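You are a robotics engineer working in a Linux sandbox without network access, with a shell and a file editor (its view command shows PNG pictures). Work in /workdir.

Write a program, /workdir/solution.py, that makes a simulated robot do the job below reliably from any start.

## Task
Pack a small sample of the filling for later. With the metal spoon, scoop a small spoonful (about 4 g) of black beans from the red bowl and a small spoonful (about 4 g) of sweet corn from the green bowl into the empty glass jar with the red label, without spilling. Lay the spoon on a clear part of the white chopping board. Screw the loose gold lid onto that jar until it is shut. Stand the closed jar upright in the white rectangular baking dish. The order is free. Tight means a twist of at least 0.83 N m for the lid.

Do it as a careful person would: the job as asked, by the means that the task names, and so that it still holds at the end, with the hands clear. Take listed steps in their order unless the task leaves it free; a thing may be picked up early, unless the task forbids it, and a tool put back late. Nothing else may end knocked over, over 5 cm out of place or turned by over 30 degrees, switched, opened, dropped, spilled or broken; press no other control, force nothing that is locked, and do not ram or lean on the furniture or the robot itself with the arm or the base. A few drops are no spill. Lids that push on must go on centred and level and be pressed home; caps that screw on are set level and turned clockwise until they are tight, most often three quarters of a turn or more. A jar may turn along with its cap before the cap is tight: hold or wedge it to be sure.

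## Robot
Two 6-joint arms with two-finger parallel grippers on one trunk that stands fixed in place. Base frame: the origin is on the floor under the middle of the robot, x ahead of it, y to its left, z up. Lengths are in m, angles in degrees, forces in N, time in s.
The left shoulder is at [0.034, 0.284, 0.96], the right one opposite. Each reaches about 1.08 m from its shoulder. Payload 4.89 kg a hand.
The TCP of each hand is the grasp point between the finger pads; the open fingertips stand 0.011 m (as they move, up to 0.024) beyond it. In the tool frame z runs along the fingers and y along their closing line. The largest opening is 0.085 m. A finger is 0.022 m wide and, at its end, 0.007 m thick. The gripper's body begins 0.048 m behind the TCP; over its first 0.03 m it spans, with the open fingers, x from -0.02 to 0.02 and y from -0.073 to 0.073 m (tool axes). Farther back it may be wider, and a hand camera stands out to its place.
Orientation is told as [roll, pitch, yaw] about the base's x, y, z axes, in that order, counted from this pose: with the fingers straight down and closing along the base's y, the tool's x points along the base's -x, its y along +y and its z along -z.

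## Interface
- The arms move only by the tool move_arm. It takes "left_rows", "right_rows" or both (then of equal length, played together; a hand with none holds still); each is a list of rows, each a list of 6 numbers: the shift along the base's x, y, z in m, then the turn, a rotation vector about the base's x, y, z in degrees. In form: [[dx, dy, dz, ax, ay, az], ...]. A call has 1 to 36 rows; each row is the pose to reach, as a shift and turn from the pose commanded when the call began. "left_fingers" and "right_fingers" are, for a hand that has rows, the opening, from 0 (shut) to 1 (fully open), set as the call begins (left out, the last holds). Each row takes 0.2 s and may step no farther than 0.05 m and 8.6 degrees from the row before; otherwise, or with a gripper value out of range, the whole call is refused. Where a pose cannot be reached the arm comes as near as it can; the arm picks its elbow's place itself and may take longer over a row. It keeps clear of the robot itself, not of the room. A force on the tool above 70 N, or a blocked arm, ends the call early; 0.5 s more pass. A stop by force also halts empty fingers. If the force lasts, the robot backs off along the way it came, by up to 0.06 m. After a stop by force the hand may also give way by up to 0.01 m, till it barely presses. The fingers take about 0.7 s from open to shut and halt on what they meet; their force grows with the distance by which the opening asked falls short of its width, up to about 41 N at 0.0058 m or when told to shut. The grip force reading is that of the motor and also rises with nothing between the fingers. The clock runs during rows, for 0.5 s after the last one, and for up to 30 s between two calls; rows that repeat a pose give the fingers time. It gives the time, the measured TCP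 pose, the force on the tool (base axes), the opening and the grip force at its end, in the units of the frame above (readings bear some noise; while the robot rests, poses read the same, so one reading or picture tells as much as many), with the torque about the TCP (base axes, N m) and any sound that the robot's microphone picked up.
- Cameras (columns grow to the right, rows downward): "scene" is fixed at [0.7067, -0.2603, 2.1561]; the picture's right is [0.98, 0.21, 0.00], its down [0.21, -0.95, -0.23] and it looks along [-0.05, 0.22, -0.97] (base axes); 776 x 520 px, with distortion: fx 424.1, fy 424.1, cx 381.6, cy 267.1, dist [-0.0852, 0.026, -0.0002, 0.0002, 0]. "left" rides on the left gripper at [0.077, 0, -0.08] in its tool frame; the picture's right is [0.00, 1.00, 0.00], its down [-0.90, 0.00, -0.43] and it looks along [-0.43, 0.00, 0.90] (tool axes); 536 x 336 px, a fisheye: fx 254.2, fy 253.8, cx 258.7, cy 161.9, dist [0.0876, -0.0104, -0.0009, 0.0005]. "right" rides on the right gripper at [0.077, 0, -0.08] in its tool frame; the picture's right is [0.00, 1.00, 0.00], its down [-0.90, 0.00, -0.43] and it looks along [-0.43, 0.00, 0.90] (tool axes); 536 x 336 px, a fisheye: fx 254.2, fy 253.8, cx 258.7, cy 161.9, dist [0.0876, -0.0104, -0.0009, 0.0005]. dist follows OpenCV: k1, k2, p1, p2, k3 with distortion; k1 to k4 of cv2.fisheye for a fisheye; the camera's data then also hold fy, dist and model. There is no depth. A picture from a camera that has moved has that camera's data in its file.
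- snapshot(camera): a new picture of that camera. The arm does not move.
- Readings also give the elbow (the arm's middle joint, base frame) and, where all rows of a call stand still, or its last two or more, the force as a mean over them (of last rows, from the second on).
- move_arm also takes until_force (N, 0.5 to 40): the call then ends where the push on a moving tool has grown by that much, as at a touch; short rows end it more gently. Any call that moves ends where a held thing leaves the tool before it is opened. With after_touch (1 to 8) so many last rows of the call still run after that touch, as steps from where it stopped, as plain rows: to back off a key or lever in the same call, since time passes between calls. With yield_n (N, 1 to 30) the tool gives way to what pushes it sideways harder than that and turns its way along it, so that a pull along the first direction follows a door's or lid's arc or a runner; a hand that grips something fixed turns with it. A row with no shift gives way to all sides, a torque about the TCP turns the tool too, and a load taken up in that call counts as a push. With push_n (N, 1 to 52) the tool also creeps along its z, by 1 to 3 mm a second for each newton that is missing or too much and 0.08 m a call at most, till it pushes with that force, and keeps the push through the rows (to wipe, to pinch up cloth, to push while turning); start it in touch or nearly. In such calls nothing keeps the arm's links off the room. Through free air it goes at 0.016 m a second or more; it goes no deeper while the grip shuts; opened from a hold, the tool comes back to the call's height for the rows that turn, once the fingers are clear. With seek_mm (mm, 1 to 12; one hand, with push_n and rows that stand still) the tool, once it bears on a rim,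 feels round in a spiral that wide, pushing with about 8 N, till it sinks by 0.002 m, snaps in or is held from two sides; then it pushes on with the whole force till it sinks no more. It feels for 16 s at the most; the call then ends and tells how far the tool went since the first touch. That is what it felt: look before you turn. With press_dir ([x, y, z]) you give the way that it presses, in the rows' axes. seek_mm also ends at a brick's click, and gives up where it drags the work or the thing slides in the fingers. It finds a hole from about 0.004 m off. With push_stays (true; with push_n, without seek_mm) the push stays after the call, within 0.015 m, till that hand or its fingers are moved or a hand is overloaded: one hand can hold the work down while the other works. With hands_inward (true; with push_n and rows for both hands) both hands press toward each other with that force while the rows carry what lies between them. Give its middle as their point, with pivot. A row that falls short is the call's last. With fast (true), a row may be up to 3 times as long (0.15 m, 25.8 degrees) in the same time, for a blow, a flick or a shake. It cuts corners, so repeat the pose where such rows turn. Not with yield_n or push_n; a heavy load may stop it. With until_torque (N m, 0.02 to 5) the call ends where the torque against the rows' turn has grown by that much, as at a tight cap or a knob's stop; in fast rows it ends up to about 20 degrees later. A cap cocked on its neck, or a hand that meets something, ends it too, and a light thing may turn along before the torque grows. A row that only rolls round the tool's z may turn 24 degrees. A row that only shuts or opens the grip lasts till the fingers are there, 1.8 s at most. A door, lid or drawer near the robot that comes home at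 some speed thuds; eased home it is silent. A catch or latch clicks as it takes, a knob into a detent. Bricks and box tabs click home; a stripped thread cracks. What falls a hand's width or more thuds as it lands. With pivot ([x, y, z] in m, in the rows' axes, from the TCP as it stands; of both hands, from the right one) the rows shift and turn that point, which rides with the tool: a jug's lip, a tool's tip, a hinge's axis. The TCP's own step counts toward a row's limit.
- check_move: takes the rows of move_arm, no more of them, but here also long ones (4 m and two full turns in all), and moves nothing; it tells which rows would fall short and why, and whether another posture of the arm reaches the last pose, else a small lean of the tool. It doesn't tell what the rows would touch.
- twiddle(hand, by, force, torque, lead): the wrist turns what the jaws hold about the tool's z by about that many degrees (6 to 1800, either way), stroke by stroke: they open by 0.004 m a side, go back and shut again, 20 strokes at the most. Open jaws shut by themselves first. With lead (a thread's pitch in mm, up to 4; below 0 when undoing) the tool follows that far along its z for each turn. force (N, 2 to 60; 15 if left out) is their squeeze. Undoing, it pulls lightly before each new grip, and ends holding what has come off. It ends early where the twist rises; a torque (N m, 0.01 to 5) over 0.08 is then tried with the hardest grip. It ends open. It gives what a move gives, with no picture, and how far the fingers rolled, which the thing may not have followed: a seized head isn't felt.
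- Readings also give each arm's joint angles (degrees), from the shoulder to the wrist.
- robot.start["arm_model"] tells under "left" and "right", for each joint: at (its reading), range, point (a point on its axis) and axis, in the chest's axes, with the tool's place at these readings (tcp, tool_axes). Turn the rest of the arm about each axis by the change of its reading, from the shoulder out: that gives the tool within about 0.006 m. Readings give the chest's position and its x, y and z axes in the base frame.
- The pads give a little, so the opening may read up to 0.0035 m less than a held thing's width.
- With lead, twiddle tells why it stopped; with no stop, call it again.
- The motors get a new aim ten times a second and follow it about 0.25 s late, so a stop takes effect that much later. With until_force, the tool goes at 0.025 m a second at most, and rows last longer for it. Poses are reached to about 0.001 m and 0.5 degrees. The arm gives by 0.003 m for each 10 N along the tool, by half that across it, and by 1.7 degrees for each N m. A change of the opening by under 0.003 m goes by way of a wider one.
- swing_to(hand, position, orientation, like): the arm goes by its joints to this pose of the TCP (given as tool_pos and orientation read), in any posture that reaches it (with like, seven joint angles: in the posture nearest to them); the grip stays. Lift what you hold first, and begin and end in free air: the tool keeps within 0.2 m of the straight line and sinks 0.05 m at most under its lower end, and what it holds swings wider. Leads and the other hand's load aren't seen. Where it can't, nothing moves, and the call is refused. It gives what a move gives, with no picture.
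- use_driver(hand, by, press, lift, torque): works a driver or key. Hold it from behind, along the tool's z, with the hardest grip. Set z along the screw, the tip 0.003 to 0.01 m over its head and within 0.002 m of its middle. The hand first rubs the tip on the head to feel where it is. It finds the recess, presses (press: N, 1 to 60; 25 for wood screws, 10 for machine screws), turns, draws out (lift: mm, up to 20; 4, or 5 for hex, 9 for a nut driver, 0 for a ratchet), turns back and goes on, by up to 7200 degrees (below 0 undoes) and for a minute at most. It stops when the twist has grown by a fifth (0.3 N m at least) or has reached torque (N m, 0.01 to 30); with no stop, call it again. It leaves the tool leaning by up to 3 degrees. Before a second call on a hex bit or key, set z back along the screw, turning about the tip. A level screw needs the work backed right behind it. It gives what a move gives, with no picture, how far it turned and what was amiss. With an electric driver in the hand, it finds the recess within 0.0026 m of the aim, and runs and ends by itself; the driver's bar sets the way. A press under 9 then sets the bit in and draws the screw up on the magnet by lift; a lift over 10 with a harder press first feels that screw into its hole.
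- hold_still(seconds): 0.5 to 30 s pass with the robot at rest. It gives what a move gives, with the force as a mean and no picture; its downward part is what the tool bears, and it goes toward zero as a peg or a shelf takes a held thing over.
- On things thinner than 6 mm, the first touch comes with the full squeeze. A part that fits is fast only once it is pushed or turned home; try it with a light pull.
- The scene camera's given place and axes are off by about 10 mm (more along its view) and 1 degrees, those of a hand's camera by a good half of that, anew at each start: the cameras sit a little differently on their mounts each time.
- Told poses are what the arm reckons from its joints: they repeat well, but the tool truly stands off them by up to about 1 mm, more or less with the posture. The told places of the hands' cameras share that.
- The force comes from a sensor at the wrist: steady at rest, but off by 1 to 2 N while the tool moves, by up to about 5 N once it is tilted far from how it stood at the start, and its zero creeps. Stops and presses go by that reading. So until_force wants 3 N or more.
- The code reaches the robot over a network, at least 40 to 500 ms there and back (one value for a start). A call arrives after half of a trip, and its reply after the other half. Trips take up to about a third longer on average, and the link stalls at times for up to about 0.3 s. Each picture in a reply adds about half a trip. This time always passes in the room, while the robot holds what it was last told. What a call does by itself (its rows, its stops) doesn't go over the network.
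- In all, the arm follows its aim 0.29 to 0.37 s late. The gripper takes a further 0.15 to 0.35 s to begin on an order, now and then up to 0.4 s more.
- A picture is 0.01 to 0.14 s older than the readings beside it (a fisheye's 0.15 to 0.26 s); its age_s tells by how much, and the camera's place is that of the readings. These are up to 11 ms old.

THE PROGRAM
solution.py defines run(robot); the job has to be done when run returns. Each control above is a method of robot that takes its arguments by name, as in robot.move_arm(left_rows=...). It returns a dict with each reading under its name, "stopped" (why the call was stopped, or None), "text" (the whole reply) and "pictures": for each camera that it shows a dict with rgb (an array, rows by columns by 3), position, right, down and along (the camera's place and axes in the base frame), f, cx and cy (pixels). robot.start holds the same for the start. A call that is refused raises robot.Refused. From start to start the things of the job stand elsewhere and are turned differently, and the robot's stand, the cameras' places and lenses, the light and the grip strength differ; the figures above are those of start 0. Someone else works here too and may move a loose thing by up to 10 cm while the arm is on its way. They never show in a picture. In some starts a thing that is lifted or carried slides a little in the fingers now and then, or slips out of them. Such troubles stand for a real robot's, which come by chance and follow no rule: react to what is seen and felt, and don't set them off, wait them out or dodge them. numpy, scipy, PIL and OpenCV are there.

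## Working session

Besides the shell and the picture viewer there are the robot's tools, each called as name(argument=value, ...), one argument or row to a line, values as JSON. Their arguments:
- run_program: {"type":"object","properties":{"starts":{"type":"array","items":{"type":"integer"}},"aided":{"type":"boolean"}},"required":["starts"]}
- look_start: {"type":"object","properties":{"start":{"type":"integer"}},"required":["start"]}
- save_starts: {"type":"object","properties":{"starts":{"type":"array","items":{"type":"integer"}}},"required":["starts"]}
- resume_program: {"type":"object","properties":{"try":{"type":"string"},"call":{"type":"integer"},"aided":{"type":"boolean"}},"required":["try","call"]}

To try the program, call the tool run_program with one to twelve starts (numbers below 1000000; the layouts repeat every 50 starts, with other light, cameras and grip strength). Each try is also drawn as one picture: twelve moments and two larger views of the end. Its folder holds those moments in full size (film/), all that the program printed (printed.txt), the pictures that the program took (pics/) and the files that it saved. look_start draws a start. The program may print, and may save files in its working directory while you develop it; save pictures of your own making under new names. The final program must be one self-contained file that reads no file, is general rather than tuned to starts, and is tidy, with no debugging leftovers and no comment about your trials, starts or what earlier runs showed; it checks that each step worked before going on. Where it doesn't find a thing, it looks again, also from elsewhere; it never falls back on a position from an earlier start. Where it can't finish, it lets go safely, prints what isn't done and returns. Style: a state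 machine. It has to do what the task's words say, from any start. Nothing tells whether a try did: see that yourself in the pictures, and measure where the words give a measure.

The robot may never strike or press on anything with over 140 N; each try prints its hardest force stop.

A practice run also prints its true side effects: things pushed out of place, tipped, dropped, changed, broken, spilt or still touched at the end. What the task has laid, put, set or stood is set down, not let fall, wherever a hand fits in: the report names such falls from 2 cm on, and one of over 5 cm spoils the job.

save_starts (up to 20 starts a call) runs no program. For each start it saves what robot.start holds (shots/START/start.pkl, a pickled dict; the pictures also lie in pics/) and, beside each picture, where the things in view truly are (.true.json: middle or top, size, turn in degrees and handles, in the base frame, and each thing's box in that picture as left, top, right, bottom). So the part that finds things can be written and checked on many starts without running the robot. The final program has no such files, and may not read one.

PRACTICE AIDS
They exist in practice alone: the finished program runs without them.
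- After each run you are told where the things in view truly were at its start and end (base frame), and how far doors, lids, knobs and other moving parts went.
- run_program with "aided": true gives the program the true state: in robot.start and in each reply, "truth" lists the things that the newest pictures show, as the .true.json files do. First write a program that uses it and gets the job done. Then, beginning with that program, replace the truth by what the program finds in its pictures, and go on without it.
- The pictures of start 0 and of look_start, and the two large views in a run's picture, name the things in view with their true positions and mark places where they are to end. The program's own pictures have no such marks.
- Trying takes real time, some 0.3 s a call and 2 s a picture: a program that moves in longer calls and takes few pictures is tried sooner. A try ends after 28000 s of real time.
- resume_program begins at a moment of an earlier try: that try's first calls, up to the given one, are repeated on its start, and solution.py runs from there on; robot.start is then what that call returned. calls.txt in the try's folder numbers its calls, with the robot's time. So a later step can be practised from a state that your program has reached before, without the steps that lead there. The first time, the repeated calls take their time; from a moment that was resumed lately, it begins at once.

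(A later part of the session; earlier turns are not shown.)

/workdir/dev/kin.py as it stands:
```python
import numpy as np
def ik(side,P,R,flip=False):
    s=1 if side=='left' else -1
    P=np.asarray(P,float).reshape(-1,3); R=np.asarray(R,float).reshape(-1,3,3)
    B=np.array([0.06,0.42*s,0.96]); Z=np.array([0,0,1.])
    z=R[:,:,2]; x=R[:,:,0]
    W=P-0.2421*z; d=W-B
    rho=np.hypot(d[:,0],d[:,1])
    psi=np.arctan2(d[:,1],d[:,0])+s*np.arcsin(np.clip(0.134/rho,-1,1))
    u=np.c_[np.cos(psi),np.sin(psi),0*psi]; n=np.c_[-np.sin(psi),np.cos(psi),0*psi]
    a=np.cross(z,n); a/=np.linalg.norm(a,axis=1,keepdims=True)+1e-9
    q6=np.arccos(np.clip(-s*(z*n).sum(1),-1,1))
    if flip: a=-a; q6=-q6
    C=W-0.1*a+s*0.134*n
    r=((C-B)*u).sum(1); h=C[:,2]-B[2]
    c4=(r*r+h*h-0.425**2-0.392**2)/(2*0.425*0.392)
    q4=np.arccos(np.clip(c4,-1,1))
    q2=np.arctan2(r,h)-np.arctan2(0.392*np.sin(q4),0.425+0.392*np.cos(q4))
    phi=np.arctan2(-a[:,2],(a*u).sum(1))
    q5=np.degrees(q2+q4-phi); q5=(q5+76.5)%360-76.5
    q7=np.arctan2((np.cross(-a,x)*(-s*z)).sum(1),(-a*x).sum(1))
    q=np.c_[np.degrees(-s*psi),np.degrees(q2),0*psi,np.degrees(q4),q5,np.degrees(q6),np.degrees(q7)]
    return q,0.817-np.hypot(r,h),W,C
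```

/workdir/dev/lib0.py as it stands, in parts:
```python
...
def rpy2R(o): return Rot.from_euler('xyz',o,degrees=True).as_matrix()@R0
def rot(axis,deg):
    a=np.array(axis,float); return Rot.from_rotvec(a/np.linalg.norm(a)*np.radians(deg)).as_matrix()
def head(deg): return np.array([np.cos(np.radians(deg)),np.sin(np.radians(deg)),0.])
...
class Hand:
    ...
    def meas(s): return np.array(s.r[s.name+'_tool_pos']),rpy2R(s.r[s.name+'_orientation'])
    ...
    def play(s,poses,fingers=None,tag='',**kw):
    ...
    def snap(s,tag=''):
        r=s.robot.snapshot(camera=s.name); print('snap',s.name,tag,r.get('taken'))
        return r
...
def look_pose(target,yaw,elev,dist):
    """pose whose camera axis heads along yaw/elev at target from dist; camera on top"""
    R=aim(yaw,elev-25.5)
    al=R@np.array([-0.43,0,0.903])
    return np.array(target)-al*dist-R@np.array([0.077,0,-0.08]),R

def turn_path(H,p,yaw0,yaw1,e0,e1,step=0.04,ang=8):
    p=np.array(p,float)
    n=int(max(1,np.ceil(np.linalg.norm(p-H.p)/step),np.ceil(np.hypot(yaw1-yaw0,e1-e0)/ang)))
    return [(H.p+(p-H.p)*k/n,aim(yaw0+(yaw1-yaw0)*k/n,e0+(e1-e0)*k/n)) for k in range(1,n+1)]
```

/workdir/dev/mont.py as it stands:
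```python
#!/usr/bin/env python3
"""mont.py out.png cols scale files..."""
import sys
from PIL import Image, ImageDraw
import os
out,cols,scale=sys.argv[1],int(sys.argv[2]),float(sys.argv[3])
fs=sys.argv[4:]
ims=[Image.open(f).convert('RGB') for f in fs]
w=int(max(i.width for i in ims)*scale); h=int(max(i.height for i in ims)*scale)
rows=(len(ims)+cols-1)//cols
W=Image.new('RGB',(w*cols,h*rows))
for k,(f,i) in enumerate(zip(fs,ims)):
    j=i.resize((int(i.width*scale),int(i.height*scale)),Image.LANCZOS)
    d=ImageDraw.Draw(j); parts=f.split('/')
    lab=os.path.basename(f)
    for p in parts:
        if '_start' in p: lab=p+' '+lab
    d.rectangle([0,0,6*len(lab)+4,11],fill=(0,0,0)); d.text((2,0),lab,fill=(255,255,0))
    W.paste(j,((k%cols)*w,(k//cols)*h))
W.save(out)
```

```bash
cd /workdir; for d in $(ls -d runs/* | tail -2); do cut -c1-250 $d/printed.txt | grep -E "stopped|grip|spoon" ; done; dev/mont.py /tmp/a.png 3 1 $(ls $d/pics/*.png | tail -n +4)
```

```text
[8.3] L grip real 4.9 pos [0.5411, 0.5291, 0.9386] err [0.1 0.1 2.6] F [-0.31, -0.27, 4.94] T [-0.03, -0.15, -0.03] gap 0.0 q [-29, 5, 0, 116, 121, 90, -103]  
[9.7] L  real 3.0 pos [0.5413, 0.5291, 0.9444] err [ 3.000e-01  1.000e-01 -2.556e+02] F [0.2, 0.5, 0.5] T [-0.07, 0.02, -0.01] gap 0.0 q [-29, 5, 0, 115, 120, 90, -102] stopped in row 4 (left hand): the held thing left the tool; the commanded pose is
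{'name': 'spoon', 'centre': [0.554, 0.535, 0.919], 'size': [0.189, 0.039, 0.018], 'yaw': 61.0, 'tilt': 178, 'foot_top_z': [0.908, 0.93], 'handles': [[0.541, 0.512, 0.92]]}
[16.6] L grip real 2.5 pos [0.5533, 0.5345, 0.9364] err [-0.7 -0.5  0.4] F [-0.37, -0.27, -0.07] T [0.0, -0.05, 0.0] gap 0.0074 q [-28, 7, 0, 114, 122, 90, -147]  
{'name': 'spoon', 'centre': [0.554, 0.536, 1.183], 'size': [0.189, 0.039, 0.018], 'yaw': 61.0, 'tilt': 177, 'foot_top_z': [1.17, 1.197], 'handles': [[0.541, 0.513, 1.185]]}
{'name': 'spoon', 'centre': [0.6, 0.1, 1.183], 'size': [0.189, 0.039, 0.018], 'yaw': -90.0, 'tilt': 177, 'foot_top_z': [1.17, 1.196], 'handles': [[0.6, 0.126, 1.184]]}
{'name': 'spoon', 'centre': [0.6, 0.251, 1.153], 'size': [0.189, 0.039, 0.018], 'yaw': 90.0, 'tilt': 177, 'foot_top_z': [1.14, 1.167], 'handles': [[0.6, 0.225, 1.155]]}
{'name': 'spoon', 'centre': [0.6, 0.251, 1.153], 'size': [0.189, 0.039, 0.018], 'yaw': 90.0, 'tilt': 177, 'foot_top_z': [1.14, 1.166], 'handles': [[0.6, 0.225, 1.155]]}
[51.1] R grip real 4.0 pos [0.6002, 0.1625, 1.1549] err [0.2 0.3 0. ] F [-0.27, 1.78, 1.22] T [-0.23, -0.02, -0.04] gap 0.0121 q [24, 26, 0, 79, 135, 41, 127]  
[52.8] L grip real 3.6 pos [0.5996, 0.25, 1.1702] err [-0.4  0.   0.2] F [-0.34, 0.27, 0.01] T [-0.05, -0.02, -0.01] gap 0.0339 q [4, 8, 0, 77, 85, 90, -86]  
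{'name': 'spoon', 'centre': [0.6, 0.251, 1.153], 'size': [0.189, 0.039, 0.018], 'yaw': 90.0, 'tilt': 177, 'foot_top_z': [1.14, 1.166], 'handles': [[0.6, 0.225, 1.154]]}
{'name': 'spoon', 'centre': [0.6, 0.251, 1.153], 'size': [0.189, 0.039, 0.018], 'yaw': 90.0, 'tilt': 177, 'foot_top_z': [1.139, 1.166], 'handles': [[0.6, 0.225, 1.154]]}
{'name': 'spoon', 'centre': [0.6, 0.251, 1.153], 'size': [0.189, 0.039, 0.018], 'yaw': 90.0, 'tilt': 177, 'foot_top_z': [1.139, 1.166], 'handles': [[0.6, 0.225, 1.154]]}
[8.1] L grip real 2.8 pos [0.555, 0.4161, 0.9361] err [0.  0.1 0.1] F [0.45, 0.08, 0.35] T [-0.03, 0.06, 0.02] gap 0.0076 q [-15, 6, 0, 116, 122, 90, 100]  
{'name': 'spoon', 'centre': [0.555, 0.416, 1.183], 'size': [0.189, 0.039, 0.018], 'yaw': -66.0, 'tilt': 1, 'foot_top_z': [1.174, 1.192], 'handles': [[0.544, 0.44, 1.183]]}
{'name': 'spoon', 'centre': [0.6, 0.1, 1.183], 'size': [0.189, 0.039, 0.018], 'yaw': -91.0, 'tilt': 1, 'foot_top_z': [1.173, 1.192], 'handles': [[0.601, 0.126, 1.182]]}
{'name': 'spoon', 'centre': [0.6, 0.25, 1.153], 'size': [0.189, 0.039, 0.018], 'yaw': 89.0, 'tilt': 1, 'foot_top_z': [1.143, 1.162], 'handles': [[0.6, 0.224, 1.152]]}
{'name': 'spoon', 'centre': [0.6, 0.251, 1.153], 'size': [0.189, 0.039, 0.018], 'yaw': 89.0, 'tilt': 1, 'foot_top_z': [1.143, 1.162], 'handles': [[0.6, 0.224, 1.152]]}
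[37.3] R grip real 4.7 pos [0.6002, 0.1617, 1.1548] err [ 0.2 -0.5 -0.1] F [-1.63, -3.64, -0.96] T [0.48, -0.14, -0.18] gap 0.0124 q [24, 25, 0, 79, 135, 42, 128]  
[38.6] L grip real 3.2 pos [0.6004, 0.2499, 1.1702] err [ 0.4 -0.1  0.2] F [0.35, 0.22, -0.04] T [-0.04, 0.03, 0.02] gap 0.034 q [4, 8, 0, 78, 86, 90, -86]  
{'name': 'spoon', 'centre': [0.6, 0.251, 1.152], 'size': [0.189, 0.039, 0.018], 'yaw': 90.0, 'tilt': 1, 'foot_top_z': [1.143, 1.162], 'handles': [[0.6, 0.224, 1.152]]}
{'name': 'spoon', 'centre': [0.6, 0.251, 1.152], 'size': [0.189, 0.039, 0.018], 'yaw': 90.0, 'tilt': 1, 'foot_top_z': [1.143, 1.162], 'handles': [[0.6, 0.224, 1.152]]}
{'name': 'spoon', 'centre': [0.6, 0.251, 1.152], 'size': [0.189, 0.039, 0.018], 'yaw': 90.0, 'tilt': 1, 'foot_top_z': [1.143, 1.161], 'handles': [[0.6, 0.224, 1.152]]}
```

View /tmp/a.png

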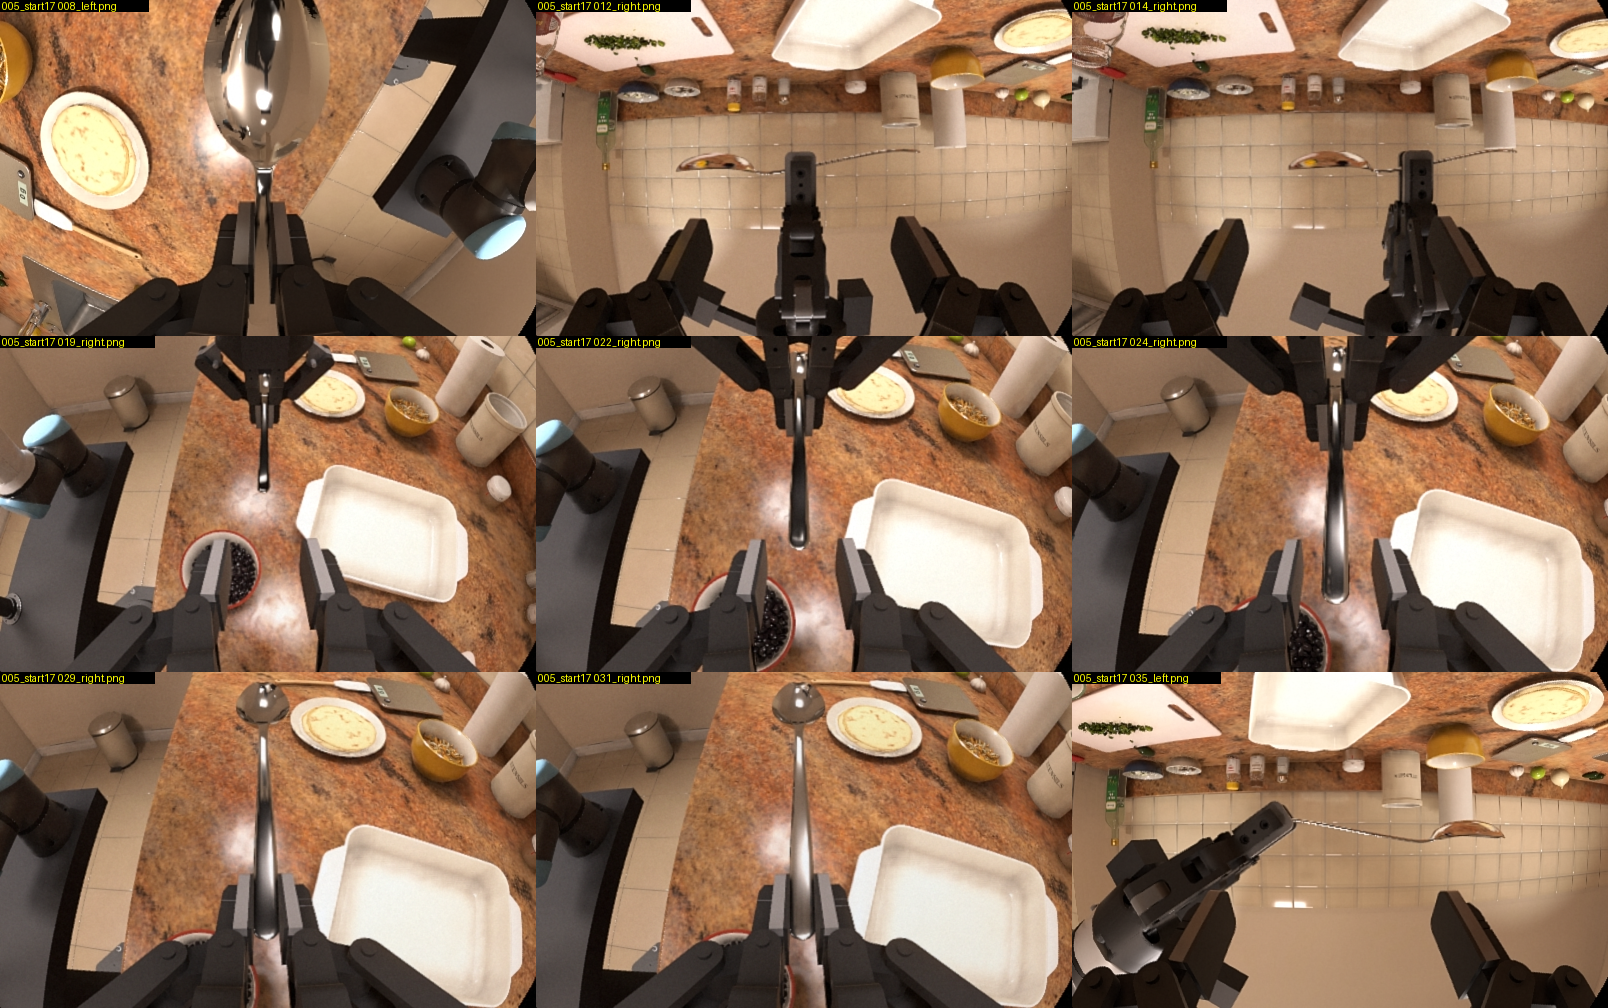

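```bash
cd /workdir; d=runs/005_start15; head -8 $d/printed.txt | cut -c1-220; ls $d/film $d/pics | tr '\n' ' '; dev/mont.py /tmp/a.png 3 0.7 $d/film/00* $d/film/01* $d/film/02* $(ls $d/pics/*left.png | head -3)
```

```text
[3.4] L  real 4.6 pos [0.5402, 0.5291, 1.0502] err [-0.8  0.1  0.2] F [-0.1, 0.5, 0.0] T [-0.08, -0.05, 0.0] gap 0.0339 q [-29, -1, 0, 105, 104, 90, -103]  
[4.8] L  real 2.5 pos [0.5409, 0.5288, 0.946] err [-0.1 -0.2  1. ] F [0.0, 0.2, 0.3] T [-0.03, -0.02, 0.0] gap 0.0339 q [-29, 5, 0, 115, 120, 90, -103]  
[6.5] L  real 3.1 pos [0.5409, 0.529, 0.9369] err [-0.1  0.   0.9] F [-0.1, -0.3, 2.3] T [-0.01, -0.08, -0.03] gap 0.0339 q [-29, 5, 0, 116, 122, 90, -103]  
[8.3] L grip real 4.9 pos [0.5411, 0.5291, 0.9386] err [0.1 0.1 2.6] F [-0.31, -0.27, 4.94] T [-0.03, -0.15, -0.03] gap 0.0 q [-29, 5, 0, 116, 121, 90, -103]  
[9.7] L  real 3.0 pos [0.5413, 0.5291, 0.9444] err [ 3.000e-01  1.000e-01 -2.556e+02] F [0.2, 0.5, 0.5] T [-0.07, 0.02, -0.01] gap 0.0 q [-29, 5, 0, 115, 120, 90, -102] stopped in row 4 (left hand): the held thing left t
snap left lifted 
{'name': 'spoon', 'centre': [0.554, 0.535, 0.919], 'size': [0.189, 0.039, 0.018], 'yaw': 61.0, 'tilt': 178, 'foot_top_z': [0.908, 0.93], 'handles': [[0.541, 0.512, 0.92]]}
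[11.9] L  real 3.2 pos [0.5539, 0.5347, 1.0499] err [-0.1 -0.3 -0.1] F [0.1, -0.2, -0.7] T [0.02, 0.0, -0.02] gap 0.0339 q [-28, 1, 0, 103, 104, 90, -148]  
runs/005_start15/film: 00_0s.png 01_6s.png 02_12s.png 03_21s.png 04_28s.png 05_33s.png 06_41s.png 07_47s.png 08_53s.png 09_58s.png 10_63s.png 11_66s.png  runs/005_start15/pics: 000_left.json 000_left.png 000_right.json 000_right.png 000_scene.json 000_scene.png 007_left.json 007_left.png 015_left.json 015_left.png 019_right.json 019_right.png 022_right.json 022_right.png 027_right.json 027_right.png 030_right.json 030_right.png 032_right.json 032_right.png 037_right.json 037_right.png 039_right.json 039_right.png 044_left.json 044_left.png 
```

View /tmp/a.png

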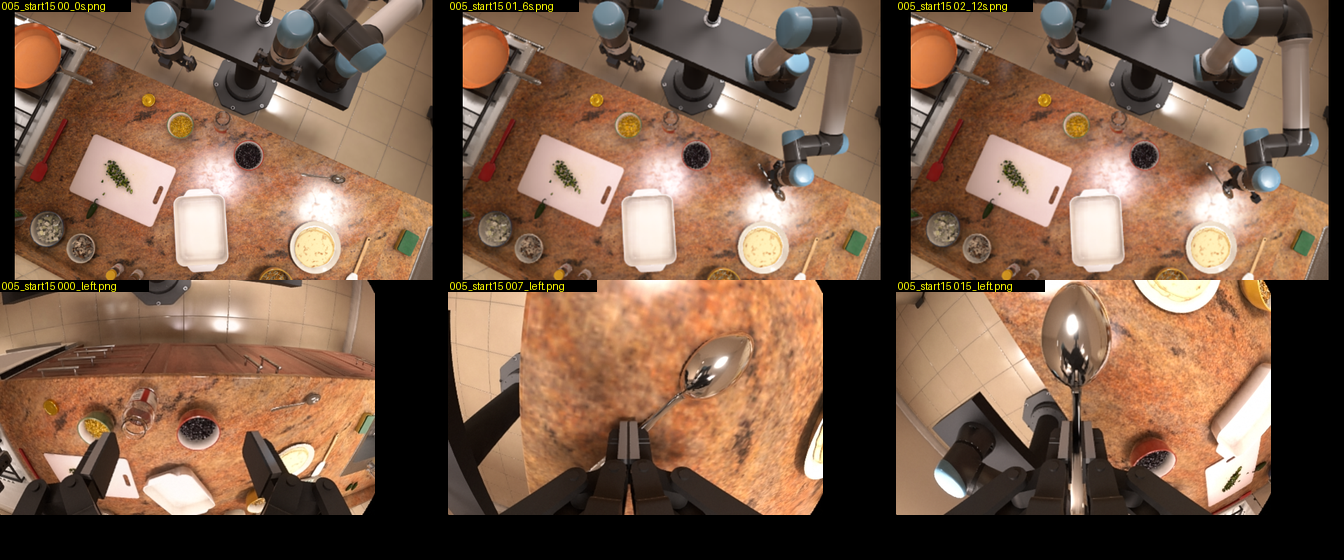

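```bash
cd /workdir; cat > dev/cam0.py <<'EOF'
import numpy as np, json, cv2
from PIL import Image
class Cam:
    def __init__(s,d,rgb=None):
        s.o=np.array(d['position'],float); s.A=np.array([d['right'],d['down'],d['along']],float)
        s.f=np.array([d['f'],d.get('fy',d['f'])]); s.c=np.array([d['cx'],d['cy']]); s.k=np.array(d['dist']); s.fish=d['model']=='fisheye'
        s.rgb=d.get('rgb',rgb)
    def proj(s,P):
        P=np.asarray(P,float); q=(P-s.o)@s.A.T
        r=np.hypot(q[...,0],q[...,1])+1e-12
        if s.fish:
            t=np.arctan2(r,q[...,2]); t2=t*t; k=s.k
            d=t*(1+t2*(k[0]+t2*(k[1]+t2*(k[2]+t2*k[3]))))
            return q[...,:2]*(d/r)[...,None]*s.f+s.c
        u=q[...,:2]/q[...,2:]; r2=(u*u).sum(-1,keepdims=True); k=s.k
        return u*(1+r2*(k[0]+r2*(k[1]+r2*k[4])))*s.f+s.c
    def ray(s,uv):
        u=(np.asarray(uv,float)-s.c)/s.f; d=np.linalg.norm(u,axis=-1,keepdims=True)+1e-12; k=s.k
        t=d.copy()
        for _ in range(12):
            t2=t*t
            t=d/(1+t2*(k[0]+t2*(k[1]+t2*(k[2]+t2*k[3])))) if s.fish else d/(1+t2*(k[0]+t2*(k[1]+t2*k[4])))
        q=np.concatenate([u/d*np.sin(t),np.cos(t)],-1) if s.fish else np.concatenate([u/d*t,np.ones_like(t)],-1)
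        return q@s.A
    def plane(s,o,ex,ey,w,h,res):
        a,b=np.meshgrid((np.arange(w)-w/2)*res,(np.arange(h)-h/2)*res)
        uv=s.proj(np.array(o)+a[...,None]*np.array(ex)+b[...,None]*np.array(ey)).astype(np.float32)
        return cv2.remap(s.rgb,uv[...,0],uv[...,1],cv2.INTER_CUBIC)
def load(f):
    return Cam(json.load(open(f[:-4]+'.json')),np.array(Image.open(f).convert('RGB')))
def grid(im,res,step=0.01):
    im=im.copy(); h,w=im.shape[:2]; n=step/res
    for k in range(-40,41):
        x=int(round(w/2+k*n)); y=int(round(h/2+k*n)); col=(255,255,0) if k%5==0 else (0,255,255)
        for j in range(-40,41):
            yy=int(round(h/2+j*n))
            if 0<=x<w and 0<=yy<h: cv2.circle(im,(x,yy),2 if (k%5==0 and j%5==0) else 1,(255,0,255) if (k==0 and j==0) else (0,255,255),-1)
    return im
EOF
cat > /tmp/t.py <<'EOF'
import sys; sys.path.insert(0,'dev')
from cam0 import *
c=load('runs/005_start17/pics/035_left.png')
a=grid(c.plane([0.6,0.2,1.1527],[0,1,0],[0,0,-1],1600,600,0.0002),0.0002)
c=load('runs/005_start17/pics/012_right.png')
b=grid(c.plane([0.6,0.1,1.183],[0,-1,0],[0,0,-1],1600,300,0.0002),0.0002)
c=load('runs/002_start3/pics/004_left.png')
h=np.array([np.cos(np.radians(3)),np.sin(np.radians(3)),0])
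d=grid(c.plane([0.573,0.405,0.92],h,np.cross(h,[0,0,1]),1600,300,0.0002),0.0002)
Image.fromarray(np.vstack([a,b,d])).save('/tmp/a.png')
EOF
python3 /tmp/t.py
```

```text
(no output)
```

View /tmp/a.png

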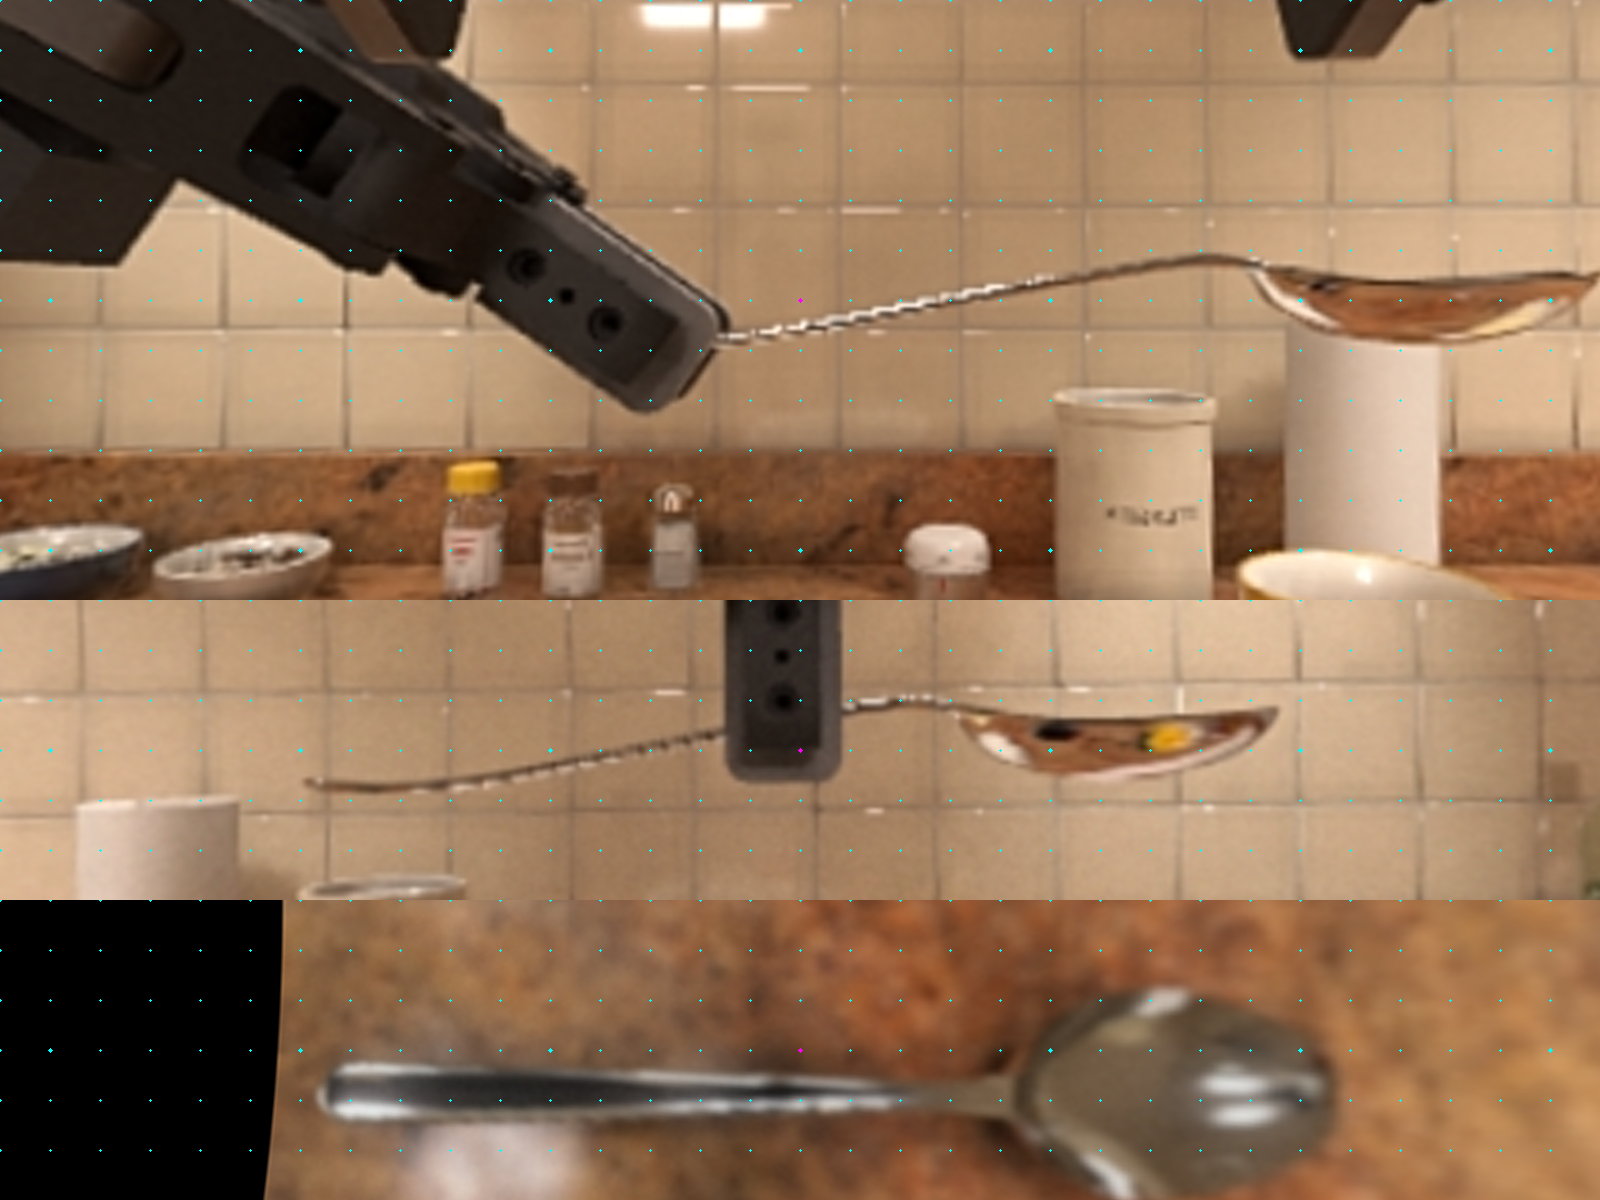

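```bash
cd /workdir; cat > /tmp/t.py <<'EOF'
import sys; sys.path.insert(0,'dev')
from cam0 import *
from scipy.ndimage import gaussian_filter as gf
P='runs/002_start3/pics/'
def sweep(fa,fb,c,rad):
    a,b=load(P+fa),load(P+fb); out=[]
    for z in np.arange(0.90,0.98,0.003):
        A=a.plane([c[0],c[1],z],[1,0,0],[0,1,0],120,120,0.001).astype(float).mean(2)
        B=b.plane([c[0],c[1],z],[1,0,0],[0,1,0],120,120,0.001).astype(float).mean(2)
        A=gf(A,1)-gf(A,4);B=gf(B,1)-gf(B,4)
        k=int(rad*1000)
        m=cv2.matchTemplate(B[60-k-1:60+k+1,60-k-1:60+k+1].astype(np.float32),A[60-k:60+k,60-k:60+k].astype(np.float32),cv2.TM_CCOEFF_NORMED)
        out.append((round(float(m.max()),2),round(z,3)))
    print(fa,fb,sorted(out)[::-1][:4])
sweep('008_left.png','016_left.png',[0.551,0.195],0.02)
sweep('010_left.png','019_left.png',[0.551,0.195],0.015)
sweep('008_left.png','016_left.png',[0.70,0.13],0.03)
sweep('031_right.png','014_right.png',[0.68,-0.2],0.012)
sweep('033_right.png','014_right.png',[0.68,-0.2],0.012)
sweep('033_right.png','014_right.png',[0.68,-0.33],0.03)
c=load(P+'010_left.png'); a=grid(c.plane([0.551,0.199,0.95],[0,1,0],[1,0,0],700,700,0.0002),0.0002)
c=load(P+'031_right.png'); b=grid(c.plane([0.674,-0.201,0.945],[0,1,0],[1,0,0],700,700,0.0002),0.0002)
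Image.fromarray(np.hstack([a,b])).save('/tmp/a.png')
EOF
python3 /tmp/t.py
```

```text
008_left.png 016_left.png [(0.57, np.float64(0.96)), (0.57, np.float64(0.957)), (0.52, np.float64(0.963)), (0.52, np.float64(0.954))]
010_left.png 019_left.png [(0.55, np.float64(0.96)), (0.55, np.float64(0.957)), (0.47, np.float64(0.963)), (0.32, np.float64(0.954))]
008_left.png 016_left.png [(0.97, np.float64(0.921)), (0.96, np.float64(0.918)), (0.93, np.float64(0.915)), (0.9, np.float64(0.924))]
031_right.png 014_right.png [(0.73, np.float64(0.945)), (0.72, np.float64(0.948)), (0.66, np.float64(0.942)), (0.64, np.float64(0.951))]
033_right.png 014_right.png [(0.44, np.float64(0.948)), (0.43, np.float64(0.945)), (0.42, np.float64(0.951)), (0.41, np.float64(0.978))]
033_right.png 014_right.png [(0.95, np.float64(0.909)), (0.93, np.float64(0.906)), (0.91, np.float64(0.912)), (0.8, np.float64(0.903))]
```

View /tmp/a.png

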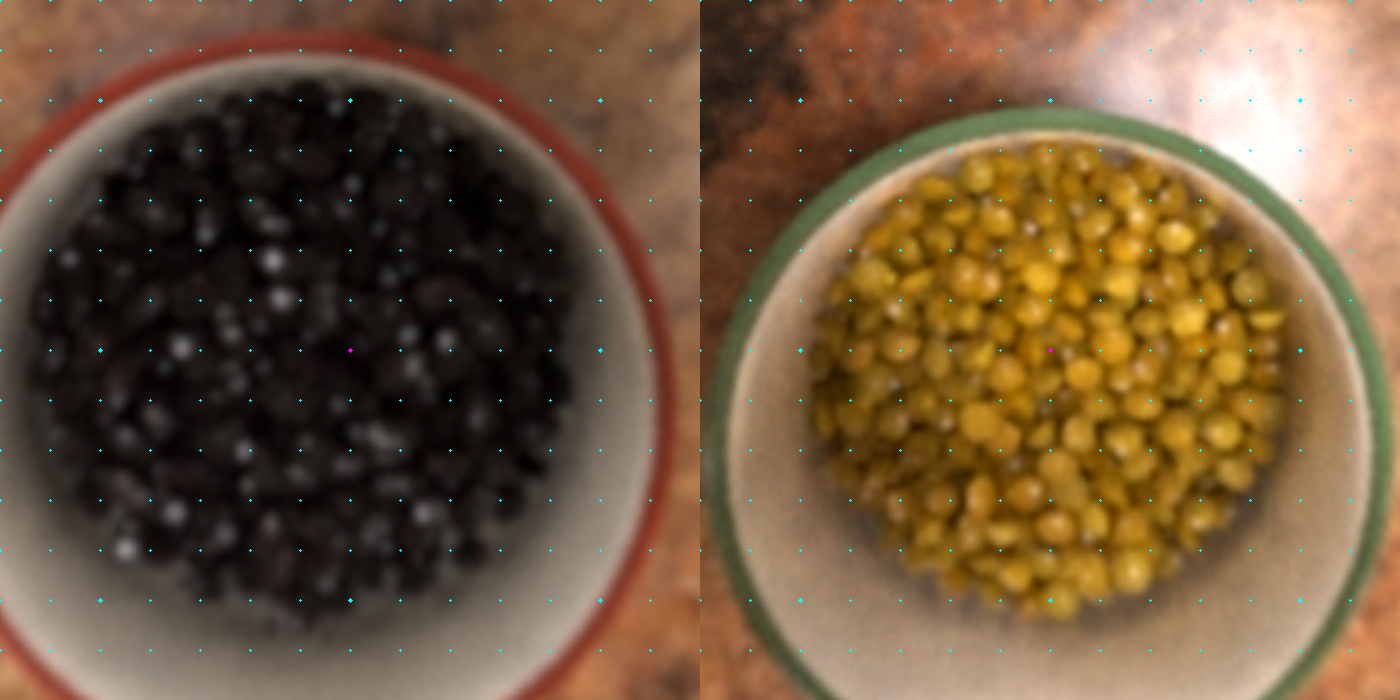

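```bash
cd /workdir; tail -3 runs/005_start17/calls.txt; cat > dev/sc.py <<'EOF'
# spoon frame: origin at the tip, x toward tip, z up (resting attitude)
UNDER=np.array([(0,0),(-0.005,-0.006),(-0.015,-0.011),(-0.029,-0.014),(-0.045,-0.012),(-0.055,-0.006),(-0.061,0.0),(-0.07,0.002),(-0.0945,-0.0015),(-0.145,-0.010),(-0.175,-0.014),(-0.189,-0.013)])
def srot(yaw,pitch,roll=0): return rot(Z,yaw)@rot([0,1,0],pitch)@rot([1,0,0],roll)
def min_pitch(u,z,ru,rz,margin=0.003):
    for p in np.arange(-10,89,0.25):
        c,s=np.cos(np.radians(p)),np.sin(np.radians(p))
        U=u+UNDER[:,0]*c+UNDER[:,1]*s; H=z-UNDER[:,0]*s+UNDER[:,1]*c
        if U[-1]>ru or np.interp(ru,U[::-1],H[::-1])>=rz+margin/c: return p
    return 89
class Spoon:
    def __init__(s,H,tip,Rs):
        p,R=H.meas(); s.H=H; s.t=R.T@(tip-p); s.Q=R.T@Rs
    def pose(s,tip,yaw,pitch,roll=0):
        R=srot(yaw,pitch,roll)@s.Q.T
        return np.array(tip)-R@s.t,R
    def path(s,keys,step=0.004,ang=3):
        out=[]
        for a,b in zip(keys[:-1],keys[1:]):
            a=np.array(a,float);b=np.array(b,float)
            n=int(max(1,np.ceil(np.linalg.norm((b-a)[:3])/step),np.ceil(np.abs(b-a)[3:].max()/ang)))
            for k in range(1,n+1):
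                v=a+(b-a)*k/n; out.append(s.pose(v[:3],*v[3:]))
        return out
    def travel(s,a,b,step=0.03,ang=6):
        a=np.array(a,float);b=np.array(b,float)
        n=int(max(2,np.ceil(1.6*np.linalg.norm((b-a)[:3])/step),np.ceil(1.6*np.abs(b-a)[3:].max()/ang)))
        out=[]
        for k in range(1,n+1):
            v=a+(b-a)*(1-np.cos(np.pi*k/n))/2; out.append(s.pose(v[:3],*v[3:]))
        return out
def scoop_keys(c,yaw,rin,rim,level,depth,wall):
    h=head(yaw); K=[]
    def key(u,z,p=None):
        if p is None: p=min_pitch(u,z,-rin,rim)
        K.append([*(c[:2]+h[:2]*u),z,yaw,p])
    zb=level-depth
    p0=max(52,min_pitch(-0.005,zb,-rin,rim))
    key(-0.018,level+0.015,p0); key(-0.005,zb,p0)
    for u,z in ((0.01,zb),(0.022,zb),(wall-0.012,zb+depth*0.25),(wall-0.005,zb+depth*0.6),(wall-0.002,level),(wall,level+0.012),(wall,level+0.024),(wall,rim+0.002)):
        key(u,z)
    key(wall-0.005,rim+0.02,0)
    return K
EOF
cat > dev/e3.py <<'EOF'
def run(robot):
    L=Hand(robot,'left'); Rr=Hand(robot,'right')
    S=Spoon(Rr,np.array([0.6,0.251+0.0945,1.1435+0.014]),srot(90,0))
    cur=[0.6,0.3455,1.1575,90,0]
    c=np.array([0.533,0.121]); yaw=80
    K=scoop_keys(c,yaw,0.0585,0.984,0.949,0.018,0.05)
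    print(np.round(K,3))
    up=list(K[0]); up[2]=1.03
    Rr.play(S.travel(cur,up,0.045,8))
    Rr.play(S.travel(up,K[0]))
    Rd=rpy2R([0,0,0])
    # left looks from the far side
    p,R=look_pose([0.533,0.135,0.96],260,62,0.24)
    L.play(turn_path(L,p,180,260,90,62-25.5)); L.snap()
    Rr.play(S.path(K[:2])); L.snap()
    Rr.play(S.path(K[1:5])); L.snap()
    Rr.play(S.path(K[4:8])); L.snap()
    Rr.play(S.path(K[7:])); r=L.snap(); print(r['truth'])
    Rr.snap()
EOF
cat dev/lib0.py dev/sc.py dev/e3.py > solution.py; python3 - <<'EOF'
import sys; sys.path.insert(0,'/workdir/dev')
exec(open('/workdir/solution.py').read())
from kin import ik
np.set_printoptions(suppress=True,precision=3,linewidth=200)
K=scoop_keys(np.array([0.533,0.121]),80,0.0585,0.984,0.949,0.018,0.05); print(np.array(K))
p,R=look_pose([0.533,0.135,0.96],260,62,0.24); print(p,ik('left',p,R))
EOF
```

```text
27 48.2 s move_arm
28 48.3 s snapshot
29 50.9 s move_arm
[[ 0.53   0.103  0.964 80.    52.   ]
 [ 0.532  0.116  0.931 80.    52.   ]
 [ 0.535  0.131  0.931 80.    40.25 ]
 [ 0.537  0.143  0.931 80.    36.5  ]
 [ 0.54   0.158  0.935 80.    30.5  ]
 [ 0.541  0.165  0.942 80.    26.25 ]
 [ 0.541  0.168  0.949 80.    22.25 ]
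 [ 0.542  0.17   0.961 80.    16.   ]
 [ 0.542  0.17   0.973 80.     9.5  ]
 [ 0.542  0.17   0.986 80.     2.75 ]
 [ 0.541  0.165  1.004 80.     0.   ]]
[0.549 0.228 1.062] (array([[-14.79 ,   6.448,   0.   , 102.397,  79.307,  43.132,  52.172]]), array([0.304]), array([[0.583, 0.42 , 1.206]]), array([[0.465, 0.527, 1.256]]))
```

resume_program(
  try="runs/005_start17",
  call=29,
  aided=true,
)

```text
start 17: the program ran to its end; ended at 71 s after 13 calls; force stops 0; side effects: spilled 22 ml or g; dessert spoon is still touched; something was spilt; picture: runs/006_start17/film.png
truly, at the start (base frame, m): spoon middle [0.555, 0.416, 0.919], turned -65.0 degrees; bean bowl middle [0.533, 0.121, 0.947], turned -75.0 degrees; sauce jar middle [0.613, -0.234, 0.989], turned 4.0 degrees; corn bowl middle [0.582, -0.114, 0.946], turned 96.0 degrees; chopping board top [0.86, -0.27, 0.919], turned -88.0 degrees; dish top [0.821, 0.186, 0.916], turned -19.0 degrees; lid middle [0.5, -0.3, 0.917], turned -90.0 degrees
truly, at the end (base frame, m): spoon middle [0.524, 0.071, 0.995], turned 80.0 degrees; bean bowl middle [0.533, 0.121, 0.947], turned -75.0 degrees; sauce jar middle [0.613, -0.234, 0.989], turned 4.0 degrees; corn bowl middle [0.582, -0.114, 0.946], turned 96.0 degrees; chopping board top [0.86, -0.27, 0.919], turned -88.0 degrees; dish top [0.821, 0.186, 0.916], turned -19.0 degrees; lid middle [0.5, -0.3, 0.917], turned -90.0 degrees; baking dish middle [0.821, 0.186, 0.94], turned -19.0 degrees; jalapeno piece middle [0.858, -0.221, 0.922], turned -89.0 degrees; jalapeno piece middle [0.849, -0.241, 0.926], turned -68.0 degrees; jalapeno piece middle [0.868, -0.223, 0.923], turned -90.0 degrees; jalapeno piece middle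 [0.887, -0.19, 0.923], turned -90.0 degrees; jalapeno piece middle [0.874, -0.226, 0.929], turned -86.0 degrees; jalapeno piece middle [0.887, -0.208, 0.924], turned -90.0 degrees; chopping board middle [0.86, -0.25, 0.914], turned -88.0 degrees; jalapeno piece middle [0.822, -0.311, 0.928], turned -113.0 degrees
truly, parts that move: top drawer unit drawer slides from 0 (shut) to 475 (open) mm: 0 at the start, 0 to 0 on the way, 0 at the end
11] err [-0.1  0.7  0. ] F [-1.1, -3.0, -1.8] T [0.37, -0.13, -0.1] gap 0.0124 q [10, 11, 0, 125, 162, 40, 123]  
snap left  
[{'name': 'spoon', 'centre': [0.524, 0.071, 0.995], 'size': [0.189, 0.039, 0.018], 'yaw': 80.0, 'tilt': 3, 'foot_top_z': [0.98, 1.009], 'handles': [[0.52, 0.045, 0.996]]}, {'name': 'bean bowl', 'centre': [0.533, 0.121, 0.947], 'size': [0.124, 0.124, 0.074], 'yaw': -75.0, 'tilt': 0, 'foot_top_z': [0.91, 0.984]}, {'name': 'sauce jar', 'centre': [0.613, -0.234, 0.989], 'size': [0.076, 0.076, 0.158], 'yaw': 4.0, 'tilt': 0, 'foot_top_z': [0.91, 1.068]}, {'name': 'corn bowl', 'centre': [0.582, -0.114, 0.946], 'size': [0.112, 0.112, 0.072], 'yaw': 96.0, 'tilt': 0, 'foot_top_z': [0.91, 0.982]}, {'name': 'chopping board', 'top': [0.86, -0.27, 0.919], 'size': [0.33, 0.25], 'yaw': -88.0}, {'name': 'dish', 'top': [0.821, 0.186, 0.916], 'size': [0.236, 0.166], 'yaw': -19.0}, {'name': 'lid', 'centre': [0.5, -0.3, 0.917], 'size': [0.061, 0.06, 0.014], 'yaw': -90.0, 'tilt': 0, 'foot_top_z': [0.91, 0.924]}, {'name': 'baking dish', 'centre': [0.821, 0.186, 0.94], 'size': [0.33, 0.21, 0.06], 'yaw': -19.0, 'tilt': 0, 'foot_top_z': [0.91, 0.97], 'handles': [[0.673, 0.237, 0.966], [0.969, 0.135, 0.966]]}, {'name': 'top drawer unit drawer', 'centre': [0.641, -0.319, 0.785], 'handles': [[0.397, -0.319, 0.803]], 'moves': 'slides',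 'axis': [-1.0, 0.0, 0.0], 'now': 0.0, 'shut_open': [0.0, 0.475]}, {'name': 'jalapeno piece', 'centre': [0.858, -0.221, 0.922], 'size': [0.015, 0.012, 0.006], 'yaw': -89.0, 'tilt': 0, 'foot_top_z': [0.919, 0.925]}, {'name': 'jalapeno piece', 'centre': [0.849, -0.241, 0.926], 'size': [0.012, 0.013, 0.006], 'yaw': -68.0, 'tilt': 49, 'foot_top_z': [0.919, 0.933]}, {'name': 'jalapeno piece', 'centre': [0.868, -0.223, 0.923], 'size': [0.018, 0.008, 0.007], 'yaw': -90.0, 'tilt': 0, 'foot_top_z': [0.919, 0.926]}, {'name': 'jalapeno piece', 'centre': [0.887, -0.19, 0.923], 'size': [0.013, 0.022, 0.008], 'yaw': -90.0, 'tilt': 0, 'foot_top_z': [0.919, 0.927]}, {'name': 'jalapeno piece', 'centre': [0.874, -0.226, 0.929], 'size': [0.013, 0.013, 0.007], 'yaw': -86.0, 'tilt': 11, 'foot_top_z': [0.923, 0.934]}, {'name': 'jalapeno piece', 'centre': [0.887, -0.208, 0.924], 'size': [0.008, 0.021, 0.009], 'yaw': -90.0, 'tilt': 0, 'foot_top_z': [0.919, 0.928]}, {'name': 'chopping board', 'centre': [0.86, -0.25, 0.914], 'size': [0.4, 0.272, 0.009], 'yaw': -88.0, 'tilt': 0, 'foot_top_z': [0.91, 0.919], 'handles': [[0.852, -0.061, 0.914]]}]
snap right
```

```bash
cd /workdir; d=$(ls -d runs/* | tail -1); ls $d/pics | grep png | tr '\n' ' '; dev/mont.py /tmp/a.png 3 1 $(ls $d/pics/*.png | tail -n 6)
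```

```text
042_left.png 045_left.png 047_left.png 050_left.png 052_left.png 053_right.png 
```

View /tmp/a.png

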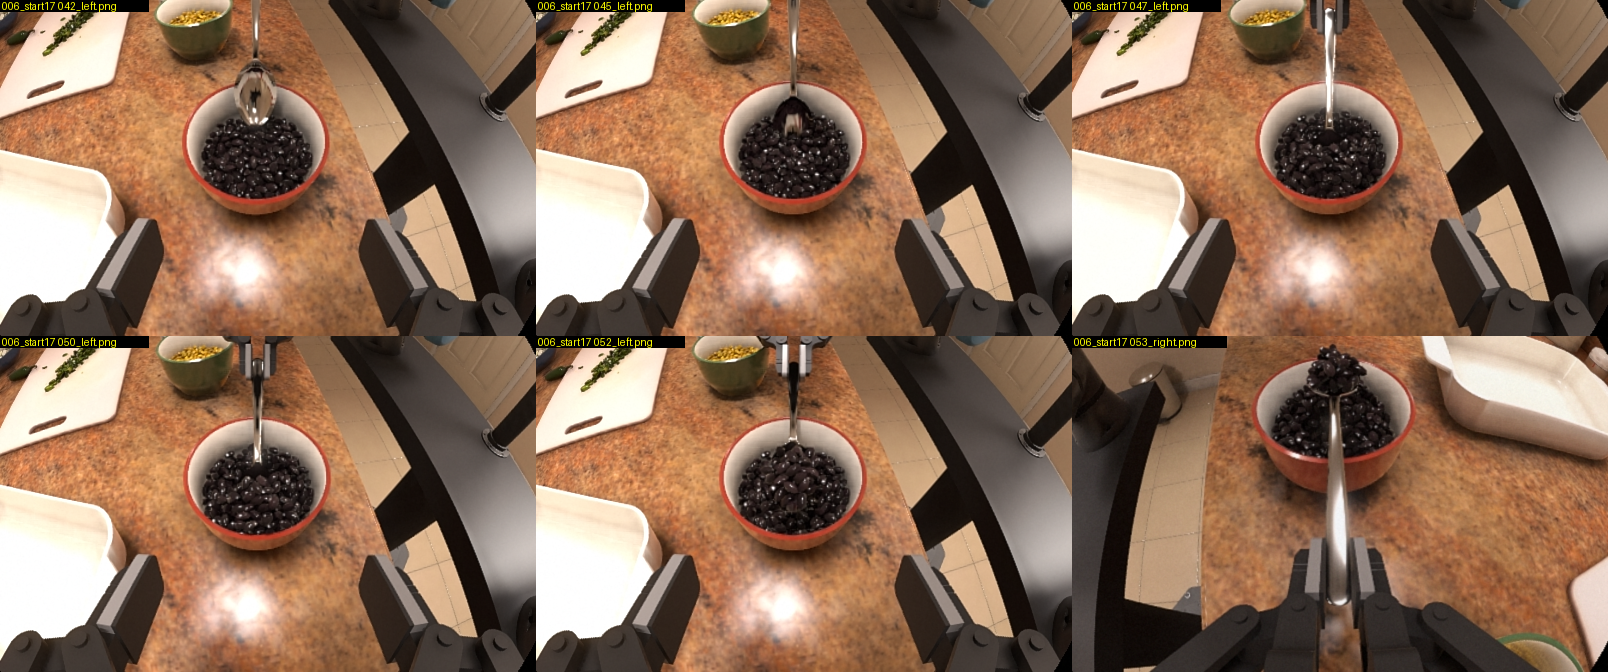

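```bash
cd /workdir; d=runs/006_start17; grep -v "^\[{" $d/printed.txt | tail -14 | cut -c1-200; python3 - <<'EOF'
from PIL import Image
d='/workdir/runs/006_start17/pics/'
a=Image.open(d+'052_left.png').crop((180,70,340,220)).resize((800,750),Image.LANCZOS).point(lambda v:255*(v/255)**0.6)
b=Image.open(d+'053_right.png').crop((185,0,345,150)).resize((800,750),Image.LANCZOS).point(lambda v:255*(v/255)**0.6)
W=Image.new('RGB',(1600,750));W.paste(a,(0,0));W.paste(b,(800,0));W.save('/tmp/a.png')
EOF
```

```text
 [ 0.541  0.165  1.004 80.     0.   ]]
[53.8] R  real 5.4 pos [0.51, -0.0101, 1.1728] err [-0.1  0.2 -0. ] F [0.5, 0.1, -0.6] T [-0.03, 0.09, 0.0] gap 0.0124 q [29, 13, 0, 72, 86, 88, 129]  
[55.4] R  real 3.6 pos [0.5104, -0.0096, 1.1076] err [0.3 0.7 0.8] F [0.2, 0.0, 0.0] T [0.07, 0.02, 0.02] gap 0.0124 q [29, 13, 0, 82, 96, 88, 129]  
[58.7] L  real 6.1 pos [0.5493, 0.2283, 1.0617] err [-0.1  0.4 -0.7] F [-0.5, -1.5, 1.8] T [0.32, -0.01, 0.03] gap 0.0852 q [-15, 7, 0, 102, 79, 43, 52]  
snap left  
[61.4] R  real 9.7 pos [0.5123, 0.0026, 1.0743] err [-0.   0.1  0.5] F [0.2, 0.4, 1.3] T [0.1, -0.05, -0.02] gap 0.0124 q [30, 14, 0, 84, 101, 88, 130]  
snap left  
[64.8] R  real 15.8 pos [0.5117, 0.0013, 1.0272] err [-0.4  0.1  1.1] F [0.2, -1.8, 1.5] T [0.41, -0.07, -0.03] gap 0.0124 q [22, 9, 0, 105, 128, 69, 125]  
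snap left  
[67.5] R  real 11.8 pos [0.511, -0.0042, 1.0096] err [-0.1  0.1  0.8] F [-0.7, -1.6, -0.4] T [0.31, -0.14, -0.09] gap 0.0124 q [17, 8, 0, 115, 144, 56, 123]  
snap left  
[70.9] R  real 10.4 pos [0.509, -0.0147, 1.0011] err [-0.1  0.7  0. ] F [-1.1, -3.0, -1.8] T [0.37, -0.13, -0.1] gap 0.0124 q [10, 11, 0, 125, 162, 40, 123]  
snap left  
snap right  
```

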